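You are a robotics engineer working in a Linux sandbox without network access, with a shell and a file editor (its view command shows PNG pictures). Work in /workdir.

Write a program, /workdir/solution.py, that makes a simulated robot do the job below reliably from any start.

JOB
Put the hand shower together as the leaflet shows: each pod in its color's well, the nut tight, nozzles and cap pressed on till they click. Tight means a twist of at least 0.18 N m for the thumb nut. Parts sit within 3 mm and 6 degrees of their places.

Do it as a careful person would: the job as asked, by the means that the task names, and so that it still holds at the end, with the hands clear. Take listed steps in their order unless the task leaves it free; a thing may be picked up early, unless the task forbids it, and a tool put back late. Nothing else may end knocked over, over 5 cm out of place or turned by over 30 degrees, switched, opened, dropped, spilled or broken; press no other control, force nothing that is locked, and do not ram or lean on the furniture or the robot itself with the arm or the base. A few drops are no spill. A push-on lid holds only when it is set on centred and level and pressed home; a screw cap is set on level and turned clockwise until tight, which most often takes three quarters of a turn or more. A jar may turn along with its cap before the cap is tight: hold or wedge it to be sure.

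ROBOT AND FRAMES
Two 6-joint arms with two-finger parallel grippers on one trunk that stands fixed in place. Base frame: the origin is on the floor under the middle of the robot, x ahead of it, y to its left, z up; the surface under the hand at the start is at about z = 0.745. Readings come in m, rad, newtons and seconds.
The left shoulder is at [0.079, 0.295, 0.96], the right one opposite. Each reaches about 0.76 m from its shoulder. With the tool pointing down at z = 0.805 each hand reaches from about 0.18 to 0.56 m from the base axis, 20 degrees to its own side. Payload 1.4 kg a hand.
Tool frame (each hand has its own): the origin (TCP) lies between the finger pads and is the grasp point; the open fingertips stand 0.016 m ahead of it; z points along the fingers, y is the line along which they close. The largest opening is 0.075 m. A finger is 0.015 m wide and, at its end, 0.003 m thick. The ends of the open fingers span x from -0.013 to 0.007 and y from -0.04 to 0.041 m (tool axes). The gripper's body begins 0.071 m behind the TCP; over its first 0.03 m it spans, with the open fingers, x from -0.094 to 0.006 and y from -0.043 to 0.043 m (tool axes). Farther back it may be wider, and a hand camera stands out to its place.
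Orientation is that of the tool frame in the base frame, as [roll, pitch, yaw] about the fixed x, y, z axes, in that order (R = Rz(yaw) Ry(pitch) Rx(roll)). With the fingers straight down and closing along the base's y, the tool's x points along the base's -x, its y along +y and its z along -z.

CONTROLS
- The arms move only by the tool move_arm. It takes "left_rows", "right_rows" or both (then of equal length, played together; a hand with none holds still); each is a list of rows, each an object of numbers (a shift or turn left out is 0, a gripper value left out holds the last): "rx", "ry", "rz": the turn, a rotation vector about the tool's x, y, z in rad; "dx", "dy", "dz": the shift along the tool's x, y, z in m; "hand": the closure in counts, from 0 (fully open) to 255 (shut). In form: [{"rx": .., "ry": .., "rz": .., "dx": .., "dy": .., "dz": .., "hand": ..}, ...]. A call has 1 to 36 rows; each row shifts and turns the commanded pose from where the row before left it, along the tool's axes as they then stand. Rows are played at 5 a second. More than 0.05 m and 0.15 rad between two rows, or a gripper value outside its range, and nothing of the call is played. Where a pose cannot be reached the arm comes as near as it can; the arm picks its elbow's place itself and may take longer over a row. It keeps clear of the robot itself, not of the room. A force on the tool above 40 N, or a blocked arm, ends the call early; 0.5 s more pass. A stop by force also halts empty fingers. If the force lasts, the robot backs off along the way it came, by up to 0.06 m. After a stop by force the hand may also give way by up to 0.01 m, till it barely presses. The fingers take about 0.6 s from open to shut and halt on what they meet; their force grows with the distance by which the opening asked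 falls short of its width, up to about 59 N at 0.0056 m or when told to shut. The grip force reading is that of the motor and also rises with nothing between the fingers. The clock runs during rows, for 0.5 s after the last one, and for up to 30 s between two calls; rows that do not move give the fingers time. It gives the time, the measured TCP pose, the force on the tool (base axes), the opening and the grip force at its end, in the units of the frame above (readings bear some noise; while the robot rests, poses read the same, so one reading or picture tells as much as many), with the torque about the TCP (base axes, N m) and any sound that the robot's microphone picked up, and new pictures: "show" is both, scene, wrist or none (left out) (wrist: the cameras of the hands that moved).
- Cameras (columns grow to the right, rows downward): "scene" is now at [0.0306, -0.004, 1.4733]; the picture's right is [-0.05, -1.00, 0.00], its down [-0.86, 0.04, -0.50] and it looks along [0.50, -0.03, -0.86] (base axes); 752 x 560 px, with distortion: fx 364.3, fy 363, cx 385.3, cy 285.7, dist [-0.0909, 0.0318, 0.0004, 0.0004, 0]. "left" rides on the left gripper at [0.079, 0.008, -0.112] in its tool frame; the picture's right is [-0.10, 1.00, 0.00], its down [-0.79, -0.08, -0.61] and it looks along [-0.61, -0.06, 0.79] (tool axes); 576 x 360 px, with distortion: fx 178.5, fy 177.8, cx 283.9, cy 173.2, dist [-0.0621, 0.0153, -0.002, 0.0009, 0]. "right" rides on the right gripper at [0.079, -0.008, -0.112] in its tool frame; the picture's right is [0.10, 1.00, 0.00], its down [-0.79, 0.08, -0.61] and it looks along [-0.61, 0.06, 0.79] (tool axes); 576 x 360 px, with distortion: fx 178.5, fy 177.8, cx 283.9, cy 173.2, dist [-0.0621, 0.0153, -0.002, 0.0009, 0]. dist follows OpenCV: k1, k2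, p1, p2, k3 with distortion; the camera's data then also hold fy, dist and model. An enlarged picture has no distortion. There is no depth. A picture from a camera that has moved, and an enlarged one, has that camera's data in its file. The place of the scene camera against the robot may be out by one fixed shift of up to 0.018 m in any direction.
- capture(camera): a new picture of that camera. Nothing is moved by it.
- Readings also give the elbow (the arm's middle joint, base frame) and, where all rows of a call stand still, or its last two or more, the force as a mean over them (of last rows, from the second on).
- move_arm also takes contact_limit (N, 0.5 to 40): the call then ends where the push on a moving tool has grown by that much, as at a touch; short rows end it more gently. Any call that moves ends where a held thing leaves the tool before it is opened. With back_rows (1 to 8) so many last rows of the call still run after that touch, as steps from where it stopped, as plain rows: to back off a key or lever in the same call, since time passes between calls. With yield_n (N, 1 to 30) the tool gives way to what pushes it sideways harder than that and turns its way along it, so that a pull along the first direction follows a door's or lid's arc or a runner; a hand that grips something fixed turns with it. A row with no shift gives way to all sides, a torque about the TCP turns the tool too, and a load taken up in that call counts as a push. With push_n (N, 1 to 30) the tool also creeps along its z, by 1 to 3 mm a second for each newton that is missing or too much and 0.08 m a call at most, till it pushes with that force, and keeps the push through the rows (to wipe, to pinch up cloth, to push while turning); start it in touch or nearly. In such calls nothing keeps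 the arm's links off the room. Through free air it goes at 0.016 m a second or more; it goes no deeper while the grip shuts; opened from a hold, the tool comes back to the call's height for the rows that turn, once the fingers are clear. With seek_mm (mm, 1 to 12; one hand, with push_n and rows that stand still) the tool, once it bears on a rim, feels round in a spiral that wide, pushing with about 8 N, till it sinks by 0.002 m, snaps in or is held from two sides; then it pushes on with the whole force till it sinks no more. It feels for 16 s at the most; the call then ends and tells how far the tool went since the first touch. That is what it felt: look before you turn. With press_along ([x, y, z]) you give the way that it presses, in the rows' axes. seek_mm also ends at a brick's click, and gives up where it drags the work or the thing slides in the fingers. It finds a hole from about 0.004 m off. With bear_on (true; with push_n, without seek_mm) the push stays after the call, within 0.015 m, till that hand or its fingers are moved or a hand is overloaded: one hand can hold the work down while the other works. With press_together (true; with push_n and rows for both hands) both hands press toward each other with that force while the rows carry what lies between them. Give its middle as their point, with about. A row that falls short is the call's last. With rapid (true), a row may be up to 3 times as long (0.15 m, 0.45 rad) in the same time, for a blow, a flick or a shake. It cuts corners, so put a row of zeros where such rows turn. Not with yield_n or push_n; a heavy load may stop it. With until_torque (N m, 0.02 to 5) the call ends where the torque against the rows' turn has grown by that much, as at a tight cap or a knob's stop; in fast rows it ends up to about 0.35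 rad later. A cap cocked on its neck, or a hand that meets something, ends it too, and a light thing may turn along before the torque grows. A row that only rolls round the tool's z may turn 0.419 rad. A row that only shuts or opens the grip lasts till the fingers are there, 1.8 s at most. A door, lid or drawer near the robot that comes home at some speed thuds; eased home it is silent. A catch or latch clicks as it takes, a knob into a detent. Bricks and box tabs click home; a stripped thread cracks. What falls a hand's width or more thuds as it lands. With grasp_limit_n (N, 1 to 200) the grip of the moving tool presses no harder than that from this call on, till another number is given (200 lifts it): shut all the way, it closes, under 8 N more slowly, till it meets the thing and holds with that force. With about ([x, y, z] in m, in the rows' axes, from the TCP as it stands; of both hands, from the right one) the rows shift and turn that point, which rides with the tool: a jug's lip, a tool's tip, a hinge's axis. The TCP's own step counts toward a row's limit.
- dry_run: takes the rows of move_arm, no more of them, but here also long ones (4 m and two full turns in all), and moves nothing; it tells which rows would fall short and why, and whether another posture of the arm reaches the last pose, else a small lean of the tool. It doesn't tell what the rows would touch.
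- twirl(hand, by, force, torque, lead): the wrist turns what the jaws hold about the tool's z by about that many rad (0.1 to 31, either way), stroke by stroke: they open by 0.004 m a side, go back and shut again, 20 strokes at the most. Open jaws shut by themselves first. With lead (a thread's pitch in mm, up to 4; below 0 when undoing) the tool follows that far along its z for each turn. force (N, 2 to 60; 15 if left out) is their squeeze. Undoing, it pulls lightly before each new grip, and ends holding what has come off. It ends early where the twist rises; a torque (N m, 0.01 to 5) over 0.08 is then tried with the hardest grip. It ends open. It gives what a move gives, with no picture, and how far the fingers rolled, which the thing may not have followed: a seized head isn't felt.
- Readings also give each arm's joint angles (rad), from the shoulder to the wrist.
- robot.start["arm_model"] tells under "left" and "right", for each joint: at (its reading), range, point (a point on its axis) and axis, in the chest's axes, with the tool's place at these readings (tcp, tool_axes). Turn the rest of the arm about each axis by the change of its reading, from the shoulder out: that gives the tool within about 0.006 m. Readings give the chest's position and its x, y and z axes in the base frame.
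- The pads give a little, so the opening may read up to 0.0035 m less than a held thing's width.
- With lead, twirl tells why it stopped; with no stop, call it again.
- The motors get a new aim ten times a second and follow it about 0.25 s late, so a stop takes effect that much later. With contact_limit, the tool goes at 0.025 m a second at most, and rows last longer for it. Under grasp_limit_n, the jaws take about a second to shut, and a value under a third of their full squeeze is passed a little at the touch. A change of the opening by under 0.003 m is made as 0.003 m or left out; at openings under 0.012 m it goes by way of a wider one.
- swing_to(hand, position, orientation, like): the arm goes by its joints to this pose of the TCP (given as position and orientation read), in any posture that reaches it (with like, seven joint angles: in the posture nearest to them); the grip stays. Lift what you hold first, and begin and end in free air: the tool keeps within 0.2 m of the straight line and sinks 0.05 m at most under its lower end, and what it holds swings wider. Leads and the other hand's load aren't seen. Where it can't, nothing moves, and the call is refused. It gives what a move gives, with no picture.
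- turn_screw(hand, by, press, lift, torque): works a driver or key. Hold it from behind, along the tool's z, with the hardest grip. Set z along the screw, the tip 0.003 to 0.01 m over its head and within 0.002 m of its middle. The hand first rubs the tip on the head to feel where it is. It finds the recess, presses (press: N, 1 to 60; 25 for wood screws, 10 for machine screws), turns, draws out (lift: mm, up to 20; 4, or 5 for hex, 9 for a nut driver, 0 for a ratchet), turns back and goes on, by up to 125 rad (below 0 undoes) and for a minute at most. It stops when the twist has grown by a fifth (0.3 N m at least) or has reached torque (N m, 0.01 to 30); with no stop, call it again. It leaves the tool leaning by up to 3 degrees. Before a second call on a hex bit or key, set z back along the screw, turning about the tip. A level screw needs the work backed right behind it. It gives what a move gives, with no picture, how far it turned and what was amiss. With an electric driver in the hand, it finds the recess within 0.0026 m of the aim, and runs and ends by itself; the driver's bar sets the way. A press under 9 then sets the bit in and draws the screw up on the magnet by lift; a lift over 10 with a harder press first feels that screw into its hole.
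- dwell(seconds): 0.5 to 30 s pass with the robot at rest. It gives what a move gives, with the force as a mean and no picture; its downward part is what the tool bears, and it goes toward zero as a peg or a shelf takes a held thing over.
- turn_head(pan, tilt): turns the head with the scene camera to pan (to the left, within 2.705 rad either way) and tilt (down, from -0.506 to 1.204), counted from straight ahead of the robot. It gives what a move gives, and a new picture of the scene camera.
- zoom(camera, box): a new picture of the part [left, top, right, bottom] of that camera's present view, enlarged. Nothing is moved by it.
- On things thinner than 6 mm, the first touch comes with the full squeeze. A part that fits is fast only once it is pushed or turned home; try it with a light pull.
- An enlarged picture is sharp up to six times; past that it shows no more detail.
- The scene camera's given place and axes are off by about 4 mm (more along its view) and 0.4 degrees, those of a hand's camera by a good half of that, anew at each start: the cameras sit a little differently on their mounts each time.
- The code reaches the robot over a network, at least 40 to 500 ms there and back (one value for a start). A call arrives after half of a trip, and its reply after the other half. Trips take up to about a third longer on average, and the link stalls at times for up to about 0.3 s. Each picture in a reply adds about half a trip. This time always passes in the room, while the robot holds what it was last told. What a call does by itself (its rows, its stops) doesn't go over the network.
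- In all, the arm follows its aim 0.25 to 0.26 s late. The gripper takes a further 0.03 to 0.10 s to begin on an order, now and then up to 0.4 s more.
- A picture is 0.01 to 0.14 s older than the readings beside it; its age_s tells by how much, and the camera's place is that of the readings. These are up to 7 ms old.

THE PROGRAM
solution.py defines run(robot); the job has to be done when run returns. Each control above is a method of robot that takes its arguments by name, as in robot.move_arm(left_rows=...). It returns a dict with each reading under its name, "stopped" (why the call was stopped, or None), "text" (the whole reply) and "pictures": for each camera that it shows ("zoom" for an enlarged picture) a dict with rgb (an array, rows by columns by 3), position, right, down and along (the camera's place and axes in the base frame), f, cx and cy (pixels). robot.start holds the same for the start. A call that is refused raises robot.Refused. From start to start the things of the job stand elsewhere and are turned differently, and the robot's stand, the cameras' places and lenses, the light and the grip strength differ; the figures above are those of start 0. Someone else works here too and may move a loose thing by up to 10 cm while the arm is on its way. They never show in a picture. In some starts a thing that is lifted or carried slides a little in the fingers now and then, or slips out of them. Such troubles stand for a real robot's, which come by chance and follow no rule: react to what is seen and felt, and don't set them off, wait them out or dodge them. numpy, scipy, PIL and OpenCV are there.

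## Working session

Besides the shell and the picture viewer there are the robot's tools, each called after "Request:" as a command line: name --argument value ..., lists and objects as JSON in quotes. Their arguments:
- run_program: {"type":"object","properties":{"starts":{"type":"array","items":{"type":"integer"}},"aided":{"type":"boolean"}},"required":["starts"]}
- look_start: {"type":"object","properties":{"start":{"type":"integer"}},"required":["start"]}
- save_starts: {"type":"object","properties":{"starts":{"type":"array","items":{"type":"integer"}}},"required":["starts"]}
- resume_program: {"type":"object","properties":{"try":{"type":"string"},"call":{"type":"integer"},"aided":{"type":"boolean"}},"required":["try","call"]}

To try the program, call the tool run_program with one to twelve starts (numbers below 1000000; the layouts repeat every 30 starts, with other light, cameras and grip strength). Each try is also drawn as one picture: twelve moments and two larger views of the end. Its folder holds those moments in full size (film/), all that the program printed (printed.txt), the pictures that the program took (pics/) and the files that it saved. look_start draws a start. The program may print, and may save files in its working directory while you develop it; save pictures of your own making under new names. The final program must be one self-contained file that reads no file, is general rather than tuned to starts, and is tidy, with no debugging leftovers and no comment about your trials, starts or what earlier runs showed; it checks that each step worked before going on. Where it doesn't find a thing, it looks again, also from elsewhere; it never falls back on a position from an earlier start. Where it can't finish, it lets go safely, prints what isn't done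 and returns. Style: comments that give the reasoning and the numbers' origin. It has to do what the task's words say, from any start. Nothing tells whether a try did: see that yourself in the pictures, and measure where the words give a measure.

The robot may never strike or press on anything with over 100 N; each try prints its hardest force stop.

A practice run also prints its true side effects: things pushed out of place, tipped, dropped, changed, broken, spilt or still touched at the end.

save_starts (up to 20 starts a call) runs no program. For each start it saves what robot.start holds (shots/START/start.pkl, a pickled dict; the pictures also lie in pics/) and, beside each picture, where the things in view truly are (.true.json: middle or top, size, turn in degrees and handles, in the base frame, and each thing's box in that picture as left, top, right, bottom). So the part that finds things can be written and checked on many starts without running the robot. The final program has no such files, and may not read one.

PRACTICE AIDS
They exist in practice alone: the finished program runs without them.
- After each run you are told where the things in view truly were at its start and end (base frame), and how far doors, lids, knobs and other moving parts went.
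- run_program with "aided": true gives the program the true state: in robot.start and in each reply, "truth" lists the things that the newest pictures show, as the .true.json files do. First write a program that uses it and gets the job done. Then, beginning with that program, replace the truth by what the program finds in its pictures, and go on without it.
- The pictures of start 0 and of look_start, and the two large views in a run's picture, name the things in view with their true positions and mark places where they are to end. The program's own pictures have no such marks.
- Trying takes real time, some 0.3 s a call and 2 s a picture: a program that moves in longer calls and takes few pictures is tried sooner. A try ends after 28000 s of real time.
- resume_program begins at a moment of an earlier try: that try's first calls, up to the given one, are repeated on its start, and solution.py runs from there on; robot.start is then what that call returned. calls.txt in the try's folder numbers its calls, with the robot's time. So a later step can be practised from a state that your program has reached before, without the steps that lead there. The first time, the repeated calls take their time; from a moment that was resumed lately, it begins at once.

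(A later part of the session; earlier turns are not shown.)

```bash
cd /workdir && wc -l parts/*.py && cat parts/10_base.py parts/20_shapes.py parts/30_vision.py
```

```text
   89 parts/10_base.py
  263 parts/20_shapes.py
  189 parts/30_vision.py
  123 parts/35_overview.py
  178 parts/40_arm.py
  218 parts/50_hand.py
   35 parts/60_table.py
  122 parts/70_plan.py
  205 parts/80_job.py
  321 parts/90_steps.py
 1743 total
"""Assemble the hand shower with two soft, sticky arms."""
import contextlib
import itertools
from dataclasses import dataclass

import cv2
import numpy as np
from scipy.spatial import ConvexHull
from scipy.spatial.transform import Rotation

MM = 1e-3
DEG = np.pi / 180
UP = np.array([0.0, 0.0, 1.0])
TABLE = 0.745                         # height of the table top, from the task
DOWN = np.diag([-1.0, 1.0, -1.0])     # tool axes with the fingers straight down


class Trouble(Exception):
    """A step did not work; it may be tried again after a fresh look."""


class Stopped(Trouble):
    """The robot ended a move early."""


class Hopeless(Exception):
    """The job cannot be finished."""


# ---------------------------------------------------------------- rigid motions

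def turn(vector):
    return Rotation.from_rotvec(vector).as_matrix()


def turn_vector(matrix):
    return Rotation.from_matrix(matrix).as_rotvec()


def frame(place=(0, 0, 0), axes=np.eye(3)):
    pose = np.eye(4)
    pose[:3, :3], pose[:3, 3] = axes, place
    return pose


def inverse(pose):
    return frame(-pose[:3, :3].T @ pose[:3, 3], pose[:3, :3].T)


def apply(pose, points):
    return np.asarray(points) @ pose[:3, :3].T + pose[:3, 3]


def shifted(poses, shift):
    poses = np.array(poses)
    poses[..., :3, 3] += shift
    return poses


def nudged(pose, x):
    """A pose shifted by x[:3] and turned about its origin by x[3:], both in its parent's axes."""
    return frame(pose[:3, 3] + x[:3], turn(x[3:]) @ pose[:3, :3])


def standing(xy, yaw=0.0, height=0.0):
    """Pose of an upright thing whose foot is `height` above the table."""
    return frame((xy[0], xy[1], TABLE + height), turn(UP * yaw))


def ray(angle):
    return np.array([np.cos(angle), np.sin(angle)])


def bearing(vector):
    return float(np.arctan2(vector[1], vector[0]))


def wrap(angle, period=2 * np.pi):
    return (angle + period / 2) % period - period / 2


def lean(pose):
    """Angle between a pose's z axis and the vertical."""
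    return float(np.arccos(np.clip(pose[2, 2], -1, 1)))


def norm(vector):
    return float(np.linalg.norm(vector))


# ---------------------------------------------------------------- the parts' shapes

class Shape:
    """Edges that a camera can see on a thing, and the solids that hide edges.

    Given in mm, z up from the thing's foot. tubes: (x, y, inner r, outer r, z0, z1);
    circles: (x, y, r, z); lines: two ends; rods, whose outlines are edges: two ends (x, y, z, r).
    """

    def __init__(self, tubes=(), circles=(), rods=(), lines=()):
        self.tubes = np.array(tubes, float).reshape(-1, 6)
        self.circles = np.array(circles, float).reshape(-1, 4)
        self.rods = np.array(rods, float).reshape(-1, 2, 4)
        self.lines = np.array(lines, float).reshape(-1, 2, 3)

    def __add__(self, other):
        return Shape(*(np.concatenate([getattr(self, field), getattr(other, field)])
                       for field in ('tubes', 'circles', 'rods', 'lines')))

    def moved(self, x, y, z, yaw=0.0):
        shape = Shape() + self
        for field in vars(shape).values():
            field[..., :2] = field[..., :2] @ turn(UP * yaw)[:2, :2].T + (x, y)
        shape.tubes[:, 4:] += z
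        shape.circles[:, 3] += z
        shape.rods[..., 2] += z
        shape.lines[..., 2] += z
        return shape

    def rim(self):
        """Radius and height of the highest of the wide circles."""
        wide = self.circles[self.circles[:, 2] > 0.95 * self.circles[:, 2].max()]
        return wide[wide[:, 3].argmax(), 2:]

    def skin(self):
        """Points (m) round the tubes' rims."""
        return np.array([(*((x, y) + outer * ray(angle)), z) for x, y, _, outer, *ends in self.tubes
                         for angle in np.linspace(0, 2 * np.pi, 4 + int(outer / 3), endpoint=False)
                         for z in ends]) * MM

    def edges(self, eye):
        """Points (m) and directions along the edges that are in sight from `eye`."""
        points, directions = [], []
        for x, y, radius, z in self.circles:
            count = int(np.clip(6 * radius, 10, 170))
            round_ = ray(np.arange(count) * 2 * np.pi / count).T
            points.append(np.c_[(x, y) + radius * round_, np.full(count, z)])
            directions.append(np.c_[-round_[:, 1], round_[:, 0], np.zeros(count)])
        lines = list(self.lines)
        for rod in self.rods:
            ends, radii = rod[:, :3], rod[:, 3:]
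            axis = (ends[1] - ends[0]) / norm(ends[1] - ends[0])
            side = np.cross(axis, eye / MM - ends[0])
            if norm(side) > 1.2 * radii.max():
                forward = radii.mean() / norm(side)
                side /= norm(side)
                for aside in np.sqrt(1 - forward ** 2) * np.array([1, -1]):
                    lines.append(ends + radii * (forward * np.cross(side, axis) + aside * side))
        for start, end in lines:
            count = max(2, int(norm(end - start) / 1.6))
            points.append(start + (np.arange(count)[:, None] + 0.5) / count * (end - start))
            directions.append(np.tile((end - start) / norm(end - start), (count, 1)))
        points, directions = np.vstack(points) * MM, np.vstack(directions)
        seen = ~self.hides(eye, points)
        return points[seen], directions[seen]

    def hides(self, eye, points, grow=-0.2):
        """Which points lie behind a solid; it is shrunk a little so as not to hide its own edges."""
        points, sight = points / MM, (eye - points) / MM
        rise = np.where(np.abs(sight[:, 2]) < 1e-6, 1e-6, sight[:, 2])
        flat = sight[:, :2]
        hidden = np.zeros(len(points), bool)
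        for x, y, inner, outer, z0, z1 in self.tubes:
            ends = (np.array([[z0 - grow], [z1 + grow]]) - points[:, 2]) / rise
            enter, leave = np.maximum(ends.min(0), 0), np.minimum(ends.max(0), 1)
            offset = points[:, :2] - (x, y)
            nearest = -(offset * flat).sum(1) / ((flat * flat).sum(1) + 1e-9)
            along = np.array([np.clip(nearest, enter, np.maximum(enter, leave)), enter, leave])
            radius = np.linalg.norm(offset + along[..., None] * flat, axis=2)
            hidden |= (leave > enter) & (radius[0] < outer + grow) & (radius.max(0) > inner - grow)
        return hidden


def wall(radius, z0, z1):
    return [((0, 0, z0, radius), (0, 0, z1, radius))]


def square(half, z):
    corners = [(half, half, z), (-half, half, z), (-half, -half, z), (half, -half, z)]
    return [(corners[i - 1], corners[i]) for i in range(4)]


# Sizes in mm, measured by fitting these shapes to enlarged pictures of the parts.
# The body's x axis runs along its handle.
FLOOR, WELL_TOP, RIM, POST_TOP, ROD_TOP = 6.0, 12.5, 22.0, 64.0, 76.0
WELLS = [28 * ray(angle * DEG) for angle in (90, 210, 330)]
HOLES = [35 * ray(angle * DEG) for angle in (0, 90, 180, 270)]

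BODY = Shape(
    tubes=[(0, 0, 50.3, 54.75, 0, RIM), (0, 0, 0, 54.75, 0, FLOOR), (0, 0, 0, 4.2, 0, POST_TOP),
           (0, 0, 0, 3, 0, ROD_TOP - 1)] + [(x, y, 14.7, 17.1, FLOOR, WELL_TOP) for x, y in WELLS]
    + [(x, 0, 0, 9.5, 0, 22) for x in range(65, 200, 16)],
    circles=[(0, 0, 54.75, RIM), (0, 0, 51, RIM), (0, 0, 50, FLOOR), (0, 0, 54.75, 3.4),
             (0, 0, 2, ROD_TOP)]
    + [(x, y, r, z) for x, y in WELLS
       for r, z in ((17.1, WELL_TOP), (15.55, WELL_TOP), (17.1, FLOOR), (14.4, FLOOR))],
    rods=wall(3, POST_TOP, ROD_TOP - 2) + [((95, 0, 10.5, 11.5), (185, 0, 10.5, 11.5))],
    lines=square(4, POST_TOP)
    + [((x, y, FLOOR), (x, y, POST_TOP)) for x in (-4, 4) for y in (-4, 4)])
POD = Shape(tubes=[(0, 0, 0, 14, 0, 26)], circles=[(0, 0, 14, 26), (0, 0, 14, 0)],
            rods=wall(14, 0, 26))
RING = Shape(tubes=[(0, 0, 45.5, 55, 5, 19), (0, 0, 45.5, 49.5, 0, 19)],
             circles=[(0, 0, 55, 19), (0, 0, 45.5, 19), (0, 0, 55, 5), (0, 0, 45.5, 0)],
             rods=wall(55, 5, 19))
SPREADER = Shape(tubes=[(0, 0, 6.2, 44.5, 0, 3), (0, 0, 6.2, 9.6, 0, 17)],
                 circles=[(0, 0, 44.5, 3), (0, 0, 9.6, 17), (0, 0, 6.2, 17), (0, 0, 9.6, 3)],
                 rods=wall(9.6, 3, 17))
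ROTOR = Shape(tubes=[(0, 0, 10.4, 23.6, 0, 13)],
              circles=[(0, 0, 23.6, 13), (0, 0, 13.6, 13), (0, 0, 10.4, 13), (0, 0, 23.6, 0),
                       (0, 0, 10.4, 0)],
              rods=wall(23.6, 0, 13))
FACE = Shape(tubes=[(0, 0, 0, 55, 0, 17), (0, 0, 0, 54, 0, 18), (0, 0, 0, 13, 0, 29.5)],
             circles=[(0, 0, 54, 18), (0, 0, 55, 0), (0, 0, 13, 29.5), (0, 0, 13, 18)]
             + [(x, y, 9, 18) for x, y in HOLES],
             rods=wall(55, 0, 17), lines=square(4.25, 29.5))
NUT = Shape(tubes=[(0, 0, 0, 13.3, 0, 12), (0, 0, 0, 8, 0, 18)],
            circles=[(0, 0, 13.3, 12), (0, 0, 13.3, 0), (0, 0, 8, 18), (0, 0, 8, 12),
                     (0, 0, 3.3, 18)],
            rods=wall(13.3, 0, 12))
NOZZLE = Shape(tubes=[(0, 0, 0, 11, 6, 15), (0, 0, 0, 8, 0, 16)],
               circles=[(0, 0, 11, 15), (0, 0, 11, 6)], rods=wall(11, 6, 15))
CAP = Shape(tubes=[(0, 0, 0, 12.5, 0, 11.5)], circles=[(0, 0, 12.5, 11.5), (0, 0, 12.5, 0)],
            rods=wall(12.5, 0, 11.5))


@dataclass(frozen=True)
class Kind:
    """What is known of a sort of part; lengths in mm."""
    name: str
    shape: Shape
    colour: tuple        # of its top, as red, green and blue over those of the table beside it
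    radius: float        # of its footprint
    height: float
    width: float         # between the pads
    tip: float           # height of the fingertips above its foot when it is gripped
    seat: float = 0.0    # height of its foot above the table once it is fitted
    entries: tuple = ()  # heights above the seat at which it passes into something narrow
    offset: float = 0.0  # from its axis to where it is gripped
    symmetry: int = 0    # in how many yaws it looks the same; 0 if it is round
    clicks: bool = False


WHITE, BLACK, CHROME = (1.45,) * 3, (0.42,) * 3, (0.78,) * 3
ORANGE, BLUE, YELLOW = (1.4, 0.87, 0.5), (0.38, 0.58, 1.05), (1.45, 1.3, 0.57)
RED, TEAL = (0.9, 0.33, 0.3), (0.41, 1.02, 1.0)

SHOWER = Kind('body', BODY, CHROME, 55, ROD_TOP, 8, 30, symmetry=1)
PODS = [Kind(name, POD, colour, 14, 26, 28, 13, FLOOR, (WELL_TOP - FLOOR,))
        for name, colour in (('white pod', WHITE), ('black pod', BLACK), ('orange pod', ORANGE))]
SPACER = Kind('spacer ring', RING, BLUE, 55, 19, 9.5, 8, RIM - 5, (5,), offset=50.25)
PLATE = Kind('spreader plate', SPREADER, YELLOW, 44.5, 17, 19.2, 7, 32, (POST_TOP - 32,))
WHEEL = Kind('rotor', ROTOR, RED, 23.6, 13, 47.2, 4.5, 35, (14,))
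FRONT = Kind('face plate', FACE, CHROME, 55, 29.5, 26, 21.5, 36, (26, 14), symmetry=4)
THUMB = Kind('thumb nut', NUT, BLACK, 13.6, 18, 26.6, 3.5, 65.5, (10.5,))
SPRAY = Kind('nozzle', NOZZLE, TEAL, 11, 17, 22, 9, 48, (6,), clicks=True)
COVER = Kind('cap', CAP, WHITE, 12.5, 15, 25, 4, 77.5, (6,), clicks=True)
ORDER = [*PODS, SPACER, PLATE, WHEEL, FRONT, THUMB, *[SPRAY] * 4, COVER]     # as on the leaflet


class Part:
    """A loose part, or the body with all that is fitted to it: where it stands."""

    def __init__(self, kind, xy, yaw=0.0, shape=None):
        self.kind, self.xy, self.yaw = kind, np.array(xy, float), yaw
        self.shape = shape or kind.shape
        self.doubt = 5 * MM      # of its place

    @property
    def pose(self):
        return standing(self.xy, self.yaw)

    def tubes(self):
        """Its solids as upright tubes: x, y, inner and outer radius, top (m, base frame)."""
        tubes = self.shape.tubes * MM
        tops = apply(self.pose, tubes[:, [0, 1, 5]])
        return np.c_[tops[:, :2], tubes[:, 2:4], tops[:, 2]]


@dataclass(eq=False)
class Seat:
    """A part's place in the body: x, y and the height of its foot (mm), and its yaw there."""
    kind: Kind
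    xy: np.ndarray
    height: float
    twist: float = 0.0

    def pose(self, body, height=None):
        """The part's pose there, or at another height (m) above the table."""
        height = self.height * MM if height is None else height
        return body.pose @ frame((*self.xy * MM, height), turn(UP * self.twist))


def assembled(seats):
    return sum((seat.kind.shape.moved(*seat.xy, seat.height, seat.twist) for seat in seats), BODY)


class Fingers:
    """The two fingers at a given opening, in the tool frame (mm).

    Each is a triangular plate, 3 mm thick at its tip. The outline was triangulated from the
    hand camera at several openings. Rows: z, x of the edge toward the camera, x of the far
    edge, thickness.
    """
    SECTIONS = np.array([(15.5, 6.5, 5, 2.5), (12, 6.8, -2.5, 3), (-14, 8.3, -28, 7),
                         (-45, 10, -58, 17), (-66, 11, -94, 25)])

    def __init__(self, opening):
        self.half = opening / MM / 2

    def corners(self, side, sections=SECTIONS):
        return np.array([(x, side * (self.half + y), z) for z, near, far, thick in sections
                         for x in (near, far) for y in (0, thick)]) * MM

    def pieces(self):
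        """Corner points of convex pieces; the last is the gripper's body (from the task)."""
        body = np.array(list(itertools.product((-94, 10), (-62, 62), (-66, -100)))) * MM
        return [self.corners(side, self.SECTIONS[rows]) for side in (1, -1)
                for rows in (slice(0, 3), slice(2, 5))] + [body]

    def hides(self, eye, points):
        hidden = np.zeros(len(points), bool)
        for piece in self.pieces():
            planes = ConvexHull(piece).equations
            outside = points @ planes[:, :3].T + planes[:, 3]
            rate = (eye - points) @ planes[:, :3].T
            crossing = -outside / np.where(np.abs(rate) < 1e-9, 1e-9, rate)
            enter = np.where(rate < 0, crossing, 0).max(1).clip(0)
            hidden |= enter < np.where(rate >= 0, crossing, 1).min(1).clip(max=1)
        return hidden

    def outline(self):
        """The edges by which the open fingers stand out against the table."""
        lines = []
        for side in (1, -1):
            outer = [(near, side * (self.half + thick), z) for z, near, _, thick in self.SECTIONS]
            inner = [(far, side * self.half, z) for z, _, far, _ in self.SECTIONS]
            end = (outer[0][0], side * (self.half + 0.4), outer[0][2])
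            lines += [(outer[0], outer[2]), (outer[2], outer[3]), (outer[0], end), (end, inner[1]),
                      (inner[1], inner[2])]
        return Shape(lines=lines)

    def skin(self, camera):
        """Points over the hand's underside, the camera's housing included, for clearances."""
        z = np.r_[15.5, 12, np.arange(6, -67, -8)]
        near, far, thick = (np.interp(-z, -self.SECTIONS[:, 0], self.SECTIONS[:, i])
                            for i in (1, 2, 3))
        points = [np.c_[near + share * (far - near), side * (self.half + out * thick), z]
                  for side in (1, -1) for share in (0, 0.33, 0.67, 1) for out in (0, 1)]
        points.append([(x, y, -68) for x in np.linspace(-94, 6, 6) for y in np.linspace(-43, 43, 5)])
        housing = np.array(list(itertools.product((-13, 0, 13), (-13, 0, 13), (-26, 0)))) * MM
        return np.vstack([np.vstack(points) * MM, apply(camera, housing)])


# ---------------------------------------------------------------- fitting shapes to pictures

@dataclass
class Match:
    """Result of a fit: the unknowns, their covariance, and the share of edges that were found."""
    x: np.ndarray
    cov: np.ndarray
    quality: float
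    count: int


class Lens:
    """A camera's place (as given) and its projection."""

    def __init__(self, data):
        axes = np.c_[data['right'], data['down'], data['along']]
        self.pose = frame(data['position'], Rotation.from_matrix(axes).as_matrix())
        self.focal = np.array([data['f'], data.get('fy', data['f'])])
        self.centre = np.array([data['cx'], data['cy']])
        self.bend = np.array(data.get('dist', np.zeros(5)))[:2]
        self.size = np.array(data['rgb'].shape[1::-1])

    def project(self, points):
        """Pixels of points given in the camera's frame."""
        flat = points[..., :2] / np.maximum(points[..., 2:], 0.01)
        spread = np.minimum((flat * flat).sum(-1, keepdims=True), 4)
        return self.centre + flat * self.focal * (1 + spread * (self.bend[0] + self.bend[1] * spread))

    def inside(self, pixels, border=3):
        return ((pixels > border) & (pixels < self.size - 1 - border)).all(-1)

    def box(self, points):
        """Zoom box round points (camera frame): the picture's shape, six times at the most."""
        pixels = self.project(points)
        low, high = pixels.min(0), pixels.max(0)
        size = self.size * np.clip(((high - low) / self.size).max(), 1 / 6, 0.98)
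        corner = np.clip((low + high - size) / 2, 0, self.size - size)
        return [float(value) for value in (*corner, *(corner + size))]


class Picture(Lens):
    """A picture with its edge maps."""

    def __init__(self, data):
        super().__init__(data)
        self.rgb = np.asarray(data['rgb'], np.float32)
        smooth = cv2.GaussianBlur(self.rgb, (0, 0), 1.0)
        self.slopes = [cv2.Sobel(smooth, cv2.CV_32F, 1 - axis, axis, scale=1 / 8) for axis in (0, 1)]
        xx, yy, xy = ((self.slopes[a] * self.slopes[b]).sum(2) for a, b in ((0, 0), (1, 1), (0, 1)))
        # Most pixels show flat surfaces, so the typical slope measures the grain.
        self.faint = max(1.5, 2.2 * float(np.sqrt(np.percentile(xx + yy, 40))))
        # Edge direction as a doubled angle; its length saturates at 1 for clear edges.
        self.grain = np.dstack([xx - yy, 2 * xy]) / (xx + yy + (1.5 * self.faint) ** 2)[..., None]

    @staticmethod
    def sample(image, pixels):
        pixels = pixels.astype(np.float32).reshape(len(pixels), -1, 2)
        return cv2.remap(image, pixels[..., 0], pixels[..., 1], cv2.INTER_LINEAR,
                         borderMode=cv2.BORDER_REPLICATE)

    def tint(self, pose, radii, height):
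        """The typical colour on level circles (mm) round a pose given in the camera's frame."""
        circle = ray(np.arange(24) * np.pi / 12).T
        points = np.array([(*radius * point, height) for radius in radii for point in circle]) * MM
        return np.median(self.sample(self.rgb, self.project(apply(pose, points)))[:, 0], axis=0) + 5

    def has_colour(self, pose, kind):
        """Whether a part's top has its kind's colour; the table beside it takes out the light's."""
        radius, height = kind.shape.rim()
        seen = (self.tint(pose, (radius - 3, radius - 1.5), height)
                / self.tint(pose, (radius + 16, radius + 22), height / 2))
        due = np.array(kind.colour)
        vivid = norm(due / due.mean() - 1)
        # Glare pales a colour by up to a half. Brightness varies more; it only tells greys apart.
        return (norm(seen / seen.mean() - due / due.mean()) < 0.15 + 0.5 * vivid
                and abs(np.log(seen.mean() / due.mean())) < 0.55 + vivid)

    def trace(self, pose, points, directions):
        """Pixels of edge points and the edges' normals in the picture."""
        pixels = self.project(apply(pose, points))
        tangent = self.project(apply(pose, points + 0.1 * MM * directions)) - pixels
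        tangent /= np.linalg.norm(tangent, axis=1, keepdims=True) + 1e-12
        return pixels, np.c_[tangent[:, 1], -tangent[:, 0]]

    def shifts(self, pixels, normals, reach, blind, count):
        """The shifts of up to `reach` pixels under which most edges line up, with their scores."""
        doubled = np.c_[normals[:, 0] ** 2 - normals[:, 1] ** 2, 2 * normals[:, 0] * normals[:, 1]]
        cells = np.round(pixels).astype(int)
        low, high = cells.min(0), cells.max(0) + 1
        template = np.zeros((high[1] - low[1], high[0] - low[0], 2), np.float32)
        np.add.at(template, (cells[:, 1] - low[1], cells[:, 0] - low[0]), doubled / len(cells))
        first, last = np.maximum(low - reach, 0), np.minimum(high + reach, self.size)
        part = np.s_[first[1]:last[1], first[0]:last[0]]
        border = np.c_[first - low + reach, high + reach - last]
        window = np.pad(self.grain[part] * (1 - blind[part][..., None]), (*border[::-1], (0, 0)))
        score = cv2.GaussianBlur(cv2.matchTemplate(window, template, cv2.TM_CCORR), (0, 0), 1.0)
        rows, columns = np.nonzero(score >= cv2.dilate(score, np.ones((7, 7))))
        best = np.argsort(-score[rows, columns])[:count]
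        return [(score[rows[i], columns[i]], np.array([columns[i], rows[i]]) - reach) for i in best]

    def nearest_edges(self, pixels, normals, reach):
        """Offset along each normal to the likeliest edge within `reach`, and its clearness (0..1)."""
        steps = np.arange(-reach - 0.5, reach + 0.6, 0.5)
        line = pixels[:, None] + steps[:, None] * normals[:, None]
        across, down = (self.sample(slope, line) for slope in self.slopes)
        nx, ny = normals[:, 0, None, None], normals[:, 1, None, None]
        slope = np.linalg.norm(across * nx + down * ny, axis=2)
        askew = np.linalg.norm(across * ny - down * nx, axis=2)
        clear = slope ** 2 / (slope ** 2 + 3 * askew ** 2 + self.faint ** 2)
        peak = (slope[:, 1:-1] >= slope[:, :-2]) & (slope[:, 1:-1] > slope[:, 2:])
        merit = peak * (clear * slope ** 0.25 * np.exp(-(steps / reach) ** 2))[:, 1:-1]
        row, best = np.arange(len(pixels)), merit.argmax(1) + 1
        before, top, after = slope[row, best - 1], slope[row, best], slope[row, best + 1]
        between = 0.25 * (before - after) / np.minimum(before - 2 * top + after, -1e-6)
        return steps[best] + between.clip(-0.5, 0.5), clear[row, best] * (merit.max(1) > 0)

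    def fit(self, shape, pose_of, cov, hidden=None, blind=None, starts=3):
        """Fit a shape to the picture.

        pose_of(x) is the shape's pose in the camera's frame for the unknowns x, which are
        expected near 0 with covariance `cov`. hidden(pose, points) tells which edge points other
        things cover; `blind` marks pixels whose edges belong to other things.
        """
        prior = np.linalg.inv(cov)
        sigma = np.sqrt(np.diag(cov))
        blind = np.zeros(self.size[::-1], np.float32) if blind is None else blind

        def edges(x, border=3):
            pose = pose_of(x)
            points, directions = shape.edges(inverse(pose)[:3, 3])
            pixels, normals = self.trace(pose, points, directions)
            keep = self.inside(pixels, border)
            if hidden is not None:
                keep &= ~hidden(pose, points)
            return points[keep], pixels[keep], normals[keep]

        def motion(x, points):
            """How the pixels move with each unknown: points x 2 x unknowns."""
            here = self.project(apply(pose_of(x), points))
            return np.dstack([self.project(apply(pose_of(x + step), points)) - here
                              for step in np.diag(sigma * 0.01)]) / (sigma * 0.01)

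        def refine(x):
            for reach in (5, 3.5, 2.5, 2):
                points, pixels, normals = edges(x)
                if len(points) < 12:
                    return Match(x, cov, 0.0, 0)
                offset, clear = self.nearest_edges(pixels, normals, reach)
                usable = self.sample(blind, pixels + offset[:, None] * normals)[:, 0] < 0.5
                rates = np.einsum('pk,pku->pu', normals, motion(x, points))
                step = np.zeros(len(x))
                for _ in range(4):
                    miss = offset - rates @ step
                    # Neighbouring edge points err alike, so each counts as if good to 1.3 px only.
                    weight = usable * clear / (1 + (miss / (0.35 * reach)) ** 2) ** 2 / 1.3 ** 2
                    normal = prior + (rates.T * weight) @ rates
                    step = np.linalg.solve(normal, (rates.T * weight) @ offset - prior @ x)
                x = x + step
            found = (usable * clear * np.exp(-(miss / 1.2) ** 2)).sum()
            return Match(x, np.linalg.inv(normal), found / max(usable.sum(), 12), int(usable.sum()))

        zero = np.zeros(len(cov))
        points, pixels, normals = edges(zero)
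        if len(points) < 12:
            return Match(zero, cov, 0.0, 0)
        # Coarse search: over shifts in the picture, at several distances from the camera.
        middle = points.mean(0, keepdims=True)
        moves = motion(zero, middle)[0]
        depth = np.array([norm(apply(pose_of(step), middle)) - norm(apply(pose_of(zero), middle))
                          for step in np.diag(sigma * 0.01)]) / (sigma * 0.01)
        view = np.vstack([moves, depth])
        spread = view @ cov @ view.T
        gain = cov @ view.T @ np.linalg.inv(spread)
        reach = int(np.clip(3.5 * np.sqrt(np.linalg.eigvalsh(spread[:2, :2]).max()), 4, 130))
        depth_step = 3.0 * norm(apply(pose_of(zero), middle)) / np.ptp(pixels, axis=0).max() * 1.5
        layers = int(min(3, round(2.5 * np.sqrt(spread[2, 2]) / depth_step)))
        guesses = []
        for distance in depth_step * np.arange(-layers, layers + 1):
            _, pixels, normals = edges(gain @ (0, 0, distance))
            if len(pixels) >= 12:
                for score, shift in self.shifts(pixels, normals, reach, blind, starts):
                    guess = gain @ (*shift, distance)
                    guesses.append((score - 0.004 * guess @ prior @ guess, guess))
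        guesses.sort(key=lambda item: -item[0])
        matches = [refine(guess) for _, guess in guesses[:starts]]
        return max(matches, key=lambda match: match.quality - 0.003 * match.x @ prior @ match.x)
```

```bash
cd /workdir && cat parts/40_arm.py parts/50_hand.py
```

```text
# ---------------------------------------------------------------- the arms

class Chain:
    """Kinematics of one arm, for many poses at once."""
    JOINTS = [0, 1, 3, 4, 5, 6]   # the third of the seven readings is no joint

    def __init__(self, start, side):
        model = start['arm_model'][side]
        chest = frame(start['chest position'], np.transpose(start['chest axes']))
        self.at, self.limits, point, axis = (np.array(model[key], float)[self.JOINTS]
                                             for key in ('at', 'range', 'point', 'axis'))
        self.point = apply(chest, point)
        self.axis = axis @ chest[:3, :3].T / np.linalg.norm(axis, axis=1, keepdims=True)
        axes = Rotation.from_matrix(np.transpose(model['tool_axes'])).as_matrix()
        self.tool = chest @ frame(model['tcp'], axes)
        self.hub = self.point[0, :2]

    def forward(self, q):
        """Tool poses (n x 4 x 4) and Jacobians (n x 6 x 6) for joint angles (n x 6)."""
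        q = np.atleast_2d(q)
        steps = np.tile(np.eye(4), (len(q), 6, 1, 1))
        turns = turn(((q - self.at)[..., None] * self.axis).reshape(-1, 3)).reshape(-1, 6, 3, 3)
        steps[..., :3, :3] = turns
        steps[..., :3, 3] = self.point - np.einsum('njab,jb->nja', turns, self.point)
        for joint in range(1, 6):
            steps[:, joint] = steps[:, joint - 1] @ steps[:, joint]
        axes = np.einsum('njab,jb->nja', steps[..., :3, :3], self.axis)
        points = np.einsum('njab,jb->nja', steps[..., :3, :3], self.point) + steps[..., :3, 3]
        poses = steps[:, 5] @ self.tool
        moves = np.cross(axes, poses[:, None, :3, 3] - points)
        return poses, np.concatenate([moves, axes], 2).transpose(0, 2, 1)

    def solve(self, poses):
        """Joint angles for poses, and how far (rad) each stays from a limit; -1 if out of reach."""
        poses = np.reshape(poses, (-1, 4, 4))
        # Begin from the start's posture, elbow up and hand down, swung round toward the pose.
        q = np.tile(self.at, (len(poses), 1))
        out = poses[:, :2, 3] - self.hub
        swing = np.arctan2(out[:, 1], out[:, 0]) - bearing(self.point[3, :2] - self.hub)
        q[:, 0] += wrap(swing) * self.axis[0, 2]
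        q[:, 5] = 0
        for _ in range(25):
            now, jacobians = self.forward(q)
            miss = np.c_[poses[:, :3, 3] - now[:, :3, 3],
                         turn_vector(poses[:, :3, :3] @ now[:, :3, :3].transpose(0, 2, 1))]
            if np.abs(miss).max() < 1e-6:
                break
            across = jacobians.transpose(0, 2, 1)
            step = np.linalg.solve(across @ jacobians + 1e-5 * np.eye(6), across @ miss[..., None])
            step = step[..., 0] / np.maximum(1, np.abs(step).max(1) / 0.5)
            q = np.clip(q + step, *self.limits.T)
        room = np.minimum(q - self.limits[:, 0], self.limits[:, 1] - q).min(1)
        return q, np.where(np.abs(miss).max(1) < 1e-4, room, -1.0)


class Arm:
    """Moves one arm exactly, in spite of its soft joints and their friction.

    A joint rests until its aim is more than its `play` ahead of it, and then trails by that much.
    So every path is sent with each joint's play added in the direction in which it has to turn.
    """
    # Aim minus reading (rad) while a joint turns forward and backward; medians of many moves.
    PLAY = np.array([(5, 22, 8, 13, 11, 12), (-3, -28, -16, -10, -11, -11)]) * 1e-3
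    STIFFNESS = np.array([80, 80, 80, 10, 10, 10.0])     # N m / rad; measured by pressing
    SLUGGISH = np.array([0, 0, 0, 0.45, 0.45, 0.45])     # rows by which the soft joints trail the rest

    def __init__(self, robot, side):
        self.robot, self.side = robot, side
        self.chain = Chain(robot.start, side)
        self.read(robot.start)
        self.aim = self.q.copy()
        self.clicked = False

    def read(self, reply):
        self.reply = reply
        self.width = reply[self.side + '_width']
        self.force = np.array(reply[self.side + '_force'])
        self.twist = reply[self.side + '_wrist_torque'][2]
        self.pose = frame(reply[self.side + '_position'],
                          Rotation.from_euler('xyz', reply[self.side + '_orientation']).as_matrix())
        # The pose reads finer than the joint angles do, so it corrects them.
        q = np.array(reply[self.side + '_joint angles'])[Chain.JOINTS]
        (model,), (self.jacobian,) = self.chain.forward(q)
        miss = np.r_[self.pose[:3, 3] - model[:3, 3],
                     turn_vector(self.pose[:3, :3] @ model[:3, :3].T) / 2]
        self.q = q + np.linalg.lstsq(self.jacobian, miss, rcond=1e-3)[0]

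    def rates(self, point):
        """How a point that rides with the tool (tool frame) moves with each joint."""
        lever = self.pose[:3, :3] @ point
        return self.jacobian[:3] + np.cross(self.jacobian[3:].T, lever).T

    def send(self, aims, rest=0, hand=None, **options):
        """Play joint aims as rows, one each, and then `rest` rows that stand still."""
        poses = self.chain.forward(np.vstack([self.aim, aims]))[0]
        rows = []
        for before, after in zip(poses, poses[1:]):
            step = inverse(before) @ after
            shift, spin = step[:3, 3], turn_vector(step[:3, :3])
            pieces = int(max(norm(shift) / 0.049, norm(spin) / 0.148)) + 1
            for piece in range(pieces):
                along = turn(-spin * piece / pieces) @ shift / pieces
                rows.append(dict(zip(('dx', 'dy', 'dz', 'rx', 'ry', 'rz'),
                                     map(float, (*along, *spin / pieces)))))
        rows += [{} for _ in range(rest)]
        if hand is not None:
            rows[0]['hand'] = hand
        self.aim = np.atleast_2d(aims)[-1].copy()
        for first in range(0, len(rows), 36):
            self.read(self.robot.move_arm(**{self.side + '_rows': rows[first:first + 36]}, **options))
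            self.clicked |= any(word in str(self.reply.get('heard')) for word in ('snap', 'click'))
            stopped = self.reply['stopped']
            if stopped:
                self.anchor()
                raise Stopped(stopped)

    def anchor(self):
        """After a stop the robot's aim is no longer known; a swing on the spot sets it anew."""
        self.aim = self.q
        with contextlib.suppress(self.robot.Refused):
            self.read(self.robot.swing_to(
                hand=self.side, position=self.pose[:3, 3].tolist(), like=self.reply[self.side + '_joint angles'],
                orientation=Rotation.from_matrix(self.pose[:3, :3]).as_euler('xyz').tolist()))

    def leads(self, path):
        """The aims that make the joints follow a path."""
        aims, at, lead = [], self.q, np.clip(self.aim - self.q, *self.PLAY[::-1])
        for q in path:
            turning = np.abs(q - at) > 1e-3
            lead = np.where(turning, np.where(q > at, *self.PLAY), lead)
            at = np.where(turning, q, at)
            aims.append(at + lead)
        speed = np.gradient([self.q, *path, path[-1]], axis=0)[1:-1]
        speed[-1] = 0
        return aims + speed * self.SLUGGISH

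    def follow(self, path, settle=True, push=0.0, **options):
        """Follow a path of joint angles, pushing down with `push` (N) if something bears the hand.

        Settling aims at the middle of each joint's play in the end, so that none creeps on.
        """
        aims = self.leads(path) - push * self.chain.forward(path)[1][:, 2] / self.STIFFNESS
        tail = [aims[-1], aims[-1], path[-1] + self.PLAY.mean(0)] if settle else []
        self.send([*aims, *tail], **options)

    def between(self, start, end, pace=1.0):
        """A path straight through the joints' space that starts and ends softly.

        At pace 1 its fastest row is as long as a row may be.
        """
        first, last = self.chain.forward([start, end])[0]
        length = max(norm(last[:3, 3] - first[:3, 3]) / 0.045,
                     norm(turn_vector(last[:3, :3] @ first[:3, :3].T)) / 0.14)
        count = int(np.pi / 2 * length / pace) + 1
        share = (1 - np.cos(np.arange(1, count + 1) * np.pi / count)) / 2
        return start + share[:, None] * (end - start)

    def reach(self, poses):
        q, room = self.chain.solve(poses)
        if room.min() < 0:
            raise Trouble(f'the {self.side} arm cannot reach that far')
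        return q

    def straight(self, goals, step):
        """A path along straight lines from pose to pose, in rows of about `step`."""
        poses = []
        for start, end in zip([self.pose, *goals], goals):
            shift = end[:3, 3] - start[:3, 3]
            spin = turn_vector(end[:3, :3] @ start[:3, :3].T)
            count = int(max(norm(shift) / step, norm(spin) / 0.1)) + 1
            poses += [nudged(start, np.r_[shift, spin] * row / count) for row in range(1, count + 1)]
        return self.reach(poses)

    def relax(self):
        """Aim at where the joints are, so that the hand pushes on nothing."""
        self.send([self.q + self.PLAY.mean(0)])


# ---------------------------------------------------------------- a hand and its camera

def backed(poses, rise):
    """Tool poses drawn back along the fingers until they are `rise` higher."""
    along = poses[..., :3, 2]
    return shifted(poses, along * rise / along[..., 2:])


class Hand(Arm):
    """An arm with its gripper and camera.

    The tool truly lies some millimetres and degrees from where it is read, and the scene camera,
    which gives the parts' places, has errors of its own. All of that is kept as the hand's error,
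    and is estimated from how standing things look to the hand's camera.
    """
    TIP = np.array([1, 0, 15.5]) * MM    # between the fingertips, in the tool frame
    WIDEST = 75 * MM
    FOUND = 0.3                          # share of a shape's edges that makes a fit credible

    def __init__(self, robot, side):
        super().__init__(robot, side)
        self.lens = Lens(robot.start['pictures'][side])
        self.mount = self.given_mount = inverse(self.pose) @ self.lens.pose
        self.calibrated = False
        self.error = np.zeros(5)         # shift, and lean about the arm's cross and long axes
        self.doubt = np.diag([12 * MM, 12 * MM, 5 * MM, 3 * DEG, 3 * DEG]) ** 2
        self.looked_from, self.looked_under = self.q, self.force
        self.held = None
        self.grip = np.eye(4)            # pose of the held part in the tool frame

    def truly(self, pose, error):
        out = ray(bearing(pose[:2, 3] - self.chain.hub))
        tilt = error[3] * np.array([-out[1], out[0]]) + error[4] * out
        return nudged(pose, np.r_[error[:3], tilt, 0])

    @property
    def hub(self):
        return self.chain.hub + self.error[:2]

    @property
    def true(self):
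        return self.truly(self.pose, self.error)

    def asked(self, poses):
        """What the readings have to say for the tool to be truly at these poses."""
        return np.array([self.truly(pose, -self.error) for pose in np.reshape(poses, (-1, 4, 4))])

    @property
    def carried(self):
        """Pose of the held part."""
        return self.true @ self.grip

    def skin(self, opening):
        """Points over the hand and what it holds, in the tool frame."""
        points = Fingers(opening).skin(self.mount)
        return np.vstack([points, apply(self.grip, self.held.shape.skin())]) if self.held else points

    # -- moving

    def move(self, *goals, step=8 * MM, **options):
        """Go to true poses, one after the other, along straight lines."""
        self.follow(self.straight(self.asked(goals), step), **options)

    def can_reach(self, poses):
        return self.chain.solve(self.asked(poses))[1] > 0.03

    def lift(self, rise):
        """Go straight up or, at the end of the arm's reach, back along the fingers."""
        up = shifted(self.true, UP * rise)
        self.move(up if self.can_reach(up).all() else backed(self.true, rise), step=12 * MM)

    def wrist_turn(self, shift, point):
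        """The turn of the two wrist joints that shifts a point of the tool along the table."""
        step = np.zeros(6)
        step[3:5] = np.linalg.solve(self.rates(point)[:2, 3:5], shift)
        return step

    def inch(self, shift, point):
        """Shift a point that rides with the tool along the table, to about half a millimetre.

        The big joints stick and then jump by millimetres, so the two wrist joints do it alone.
        A dying shake leaves them in the middle of their play.
        """
        wrist = np.array([0, 0, 0, 1, 1, 0])
        middle = np.where(wrist, self.q + self.wrist_turn(shift, point) + self.PLAY.mean(0), self.aim)
        shake = np.linspace(32e-3, 7e-3, 11) * (-1) ** np.arange(11)
        self.send([*middle + np.outer(shake, wrist), middle], rest=1)

    def drift(self, point):
        """How far a point of the tool moves along the table for each unit that a dip lowers it."""
        rate = self.rates(point)[:, 1]
        return rate[:2] / -rate[2]

    def dip(self, depth, point):
        """Lower a point by the shoulder alone: however it sticks, the point keeps to a known line."""
        aim = self.aim.copy()
        aim[1] = self.q[1] + depth / -self.rates(point)[2, 1] + self.PLAY[0, 1]
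        self.send(np.linspace(self.aim, aim, 6)[1:], rest=2)

    def stir(self, shift, point, radius):
        """Work a part that rests on a rim toward its hole, which seems to be `shift` away.

        The wrist's aim spirals round that place. Friction lets the part trail the aim as on a
        leash, so it is first drawn to the middle and then swept round it.
        """
        middle = self.aim + self.wrist_turn(shift, point)
        self.send([middle + self.wrist_turn(radius * share * ray(angle), point) for angle, share in
                   zip(np.arange(20) * np.pi / 4, np.linspace(0.5, 1, 20))] + [middle], rest=1)

    def press(self, force):
        """Push straight down with `force` (N): each joint is aimed beyond where it is by its load."""
        bend = self.jacobian[2] * -force / self.STIFFNESS
        half = np.ptp(self.PLAY, axis=0) / 2
        aim = self.q + bend + self.PLAY.mean(0) + half * np.tanh(bend / half)
        self.send(np.linspace(self.aim, aim, 4)[1:], rest=2)

    def open(self, opening):
        counts = int(np.clip(round(255 * (1 - opening / self.WIDEST)), 0, 255))
        self.send([self.aim], hand=counts, grasp_limit_n=200)

    def shut(self):
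        # Enough to press a nozzle home by friction, which takes 14 N.
        self.send([self.aim], hand=255, grasp_limit_n=40)

    def spans(self, kind):
        """Whether the opening is that of a kind of part; the pads give by up to 3.5 mm."""
        return abs(self.width / MM - kind.width) < 5

    # -- seeing

    def look(self, points):
        """An enlarged picture round some points (base frame)."""
        # The errors change with posture and load, and a little with every move (the gears' backlash).
        moved = min(1.0, norm((self.q - self.looked_from)[1:5]))
        load = abs(self.force[2] - self.looked_under[2])
        self.doubt = self.doubt + np.diag([*[(0.2 + 5 * moved) * MM] * 2,
                                           (0.3 + 2.5 * moved + 0.4 * load) * MM,
                                           *[(0.05 + 0.7 * moved + 0.04 * load) * DEG] * 2]) ** 2
        self.looked_from, self.looked_under = self.q, self.force
        box = self.lens.box(apply(inverse(self.true @ self.mount), points))
        picture = Picture(self.robot.zoom(camera=self.side, box=box)['pictures']['zoom'])
        self.pose = picture.pose @ inverse(self.given_mount)
        return picture

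    def calibrate(self):
        """Find how the camera sits on its mount from how it sees the open fingers."""
        self.open(self.WIDEST)
        outline = Fingers(self.width).outline()
        picture = self.look(apply(self.true, outline.lines.reshape(-1, 3) * MM * (1, 1.1, 1)))
        match = picture.fit(outline, lambda x: inverse(nudged(self.mount, x)),
                            np.diag([2.5 * MM] * 3 + [0.25 * DEG] * 3) ** 2)
        if match.quality > self.FOUND:
            self.mount, self.calibrated = nudged(self.mount, match.x), True

    def screens(self, picture, with_held):
        """What the fingers and the held part hide: as a test for edge points and as a mask."""
        solids = [(Fingers(self.width), np.eye(4))]
        if with_held and self.held:
            solids.append((self.held.shape, self.grip))

        def hidden(pose, points):
            covered = np.zeros(len(points), bool)
            for solid, place in solids:
                from_camera = inverse(place) @ self.mount
                covered |= solid.hides(from_camera[:3, 3], apply(from_camera @ pose, points))
            return covered

        columns, rows = np.meshgrid(*(np.arange(1.5, size, 4) for size in picture.size))
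        rays = (np.c_[columns.ravel(), rows.ravel()] - picture.centre) / picture.focal
        mask = hidden(np.eye(4), 0.5 * np.c_[rays, np.ones(len(rays))]).reshape(rows.shape)
        mask = cv2.dilate(mask.astype(np.float32), np.ones((3, 3)))
        return hidden, cv2.resize(mask, tuple(picture.size))

    def measure(self, picture, part):
        """Fit a standing part: corrects its place and this hand's errors. Tells if it was found."""
        cov = np.zeros((8, 8))
        cov[:3, :3] = np.diag([part.doubt, part.doubt, max(1.5 * DEG, 8 * part.doubt)]) ** 2
        cov[3:, 3:] = self.doubt

        def pose_of(x):
            camera = self.truly(self.pose, self.error + x[3:]) @ self.mount
            return inverse(camera) @ standing(part.xy + x[:2], part.yaw + x[2])

        match = picture.fit(part.shape, pose_of, cov, *self.screens(picture, with_held=True))
        # The pods differ in colour alone.
        if match.quality < self.FOUND or (part.kind in PODS
                                          and not picture.has_colour(pose_of(match.x), part.kind)):
            return False
        part.xy, part.yaw, part.doubt = part.xy + match.x[:2], part.yaw + match.x[2], 1.5 * MM
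        self.error, self.doubt = self.error + match.x[3:], match.cov[3:, 3:]
        return True

    def feel(self, picture, doubt):
        """Fit the held part: corrects how it sits in the fingers. Tells if it was found."""
        # The pads centre the part and square it; it can slide and swivel between them.
        cov = np.diag([doubt, 0.3 * doubt, doubt, 3 * doubt, 10 * doubt, 10 * doubt]) ** 2
        match = picture.fit(self.held.shape, lambda x: inverse(self.mount) @ nudged(self.grip, x),
                            cov, *self.screens(picture, with_held=False))
        if match.quality < self.FOUND:
            return False
        self.grip = nudged(self.grip, match.x)
        return True

    def inspect(self, picture, body, seat, rest):
        """Fit a part in its seat among the `rest`: its rise and turn there, or None if it is not seen."""
        to_camera = inverse(self.true @ self.mount)
        to_body = inverse(to_camera @ body.pose)
        behind_fingers, blind = self.screens(picture, with_held=False)

        def hidden(pose, points):
            return behind_fingers(pose, points) | rest.hides(to_body[:3, 3], apply(to_body @ pose, points))

        match = picture.fit(seat.kind.shape,
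                            lambda x: to_camera @ nudged(seat.pose(body), np.r_[x[:3], 0, 0, x[3]]),
                            np.diag([0.4 * MM, 0.4 * MM, 3 * MM, 3 * DEG]) ** 2, hidden, blind)
        return match.x[2:] if match.quality > self.FOUND else None
```

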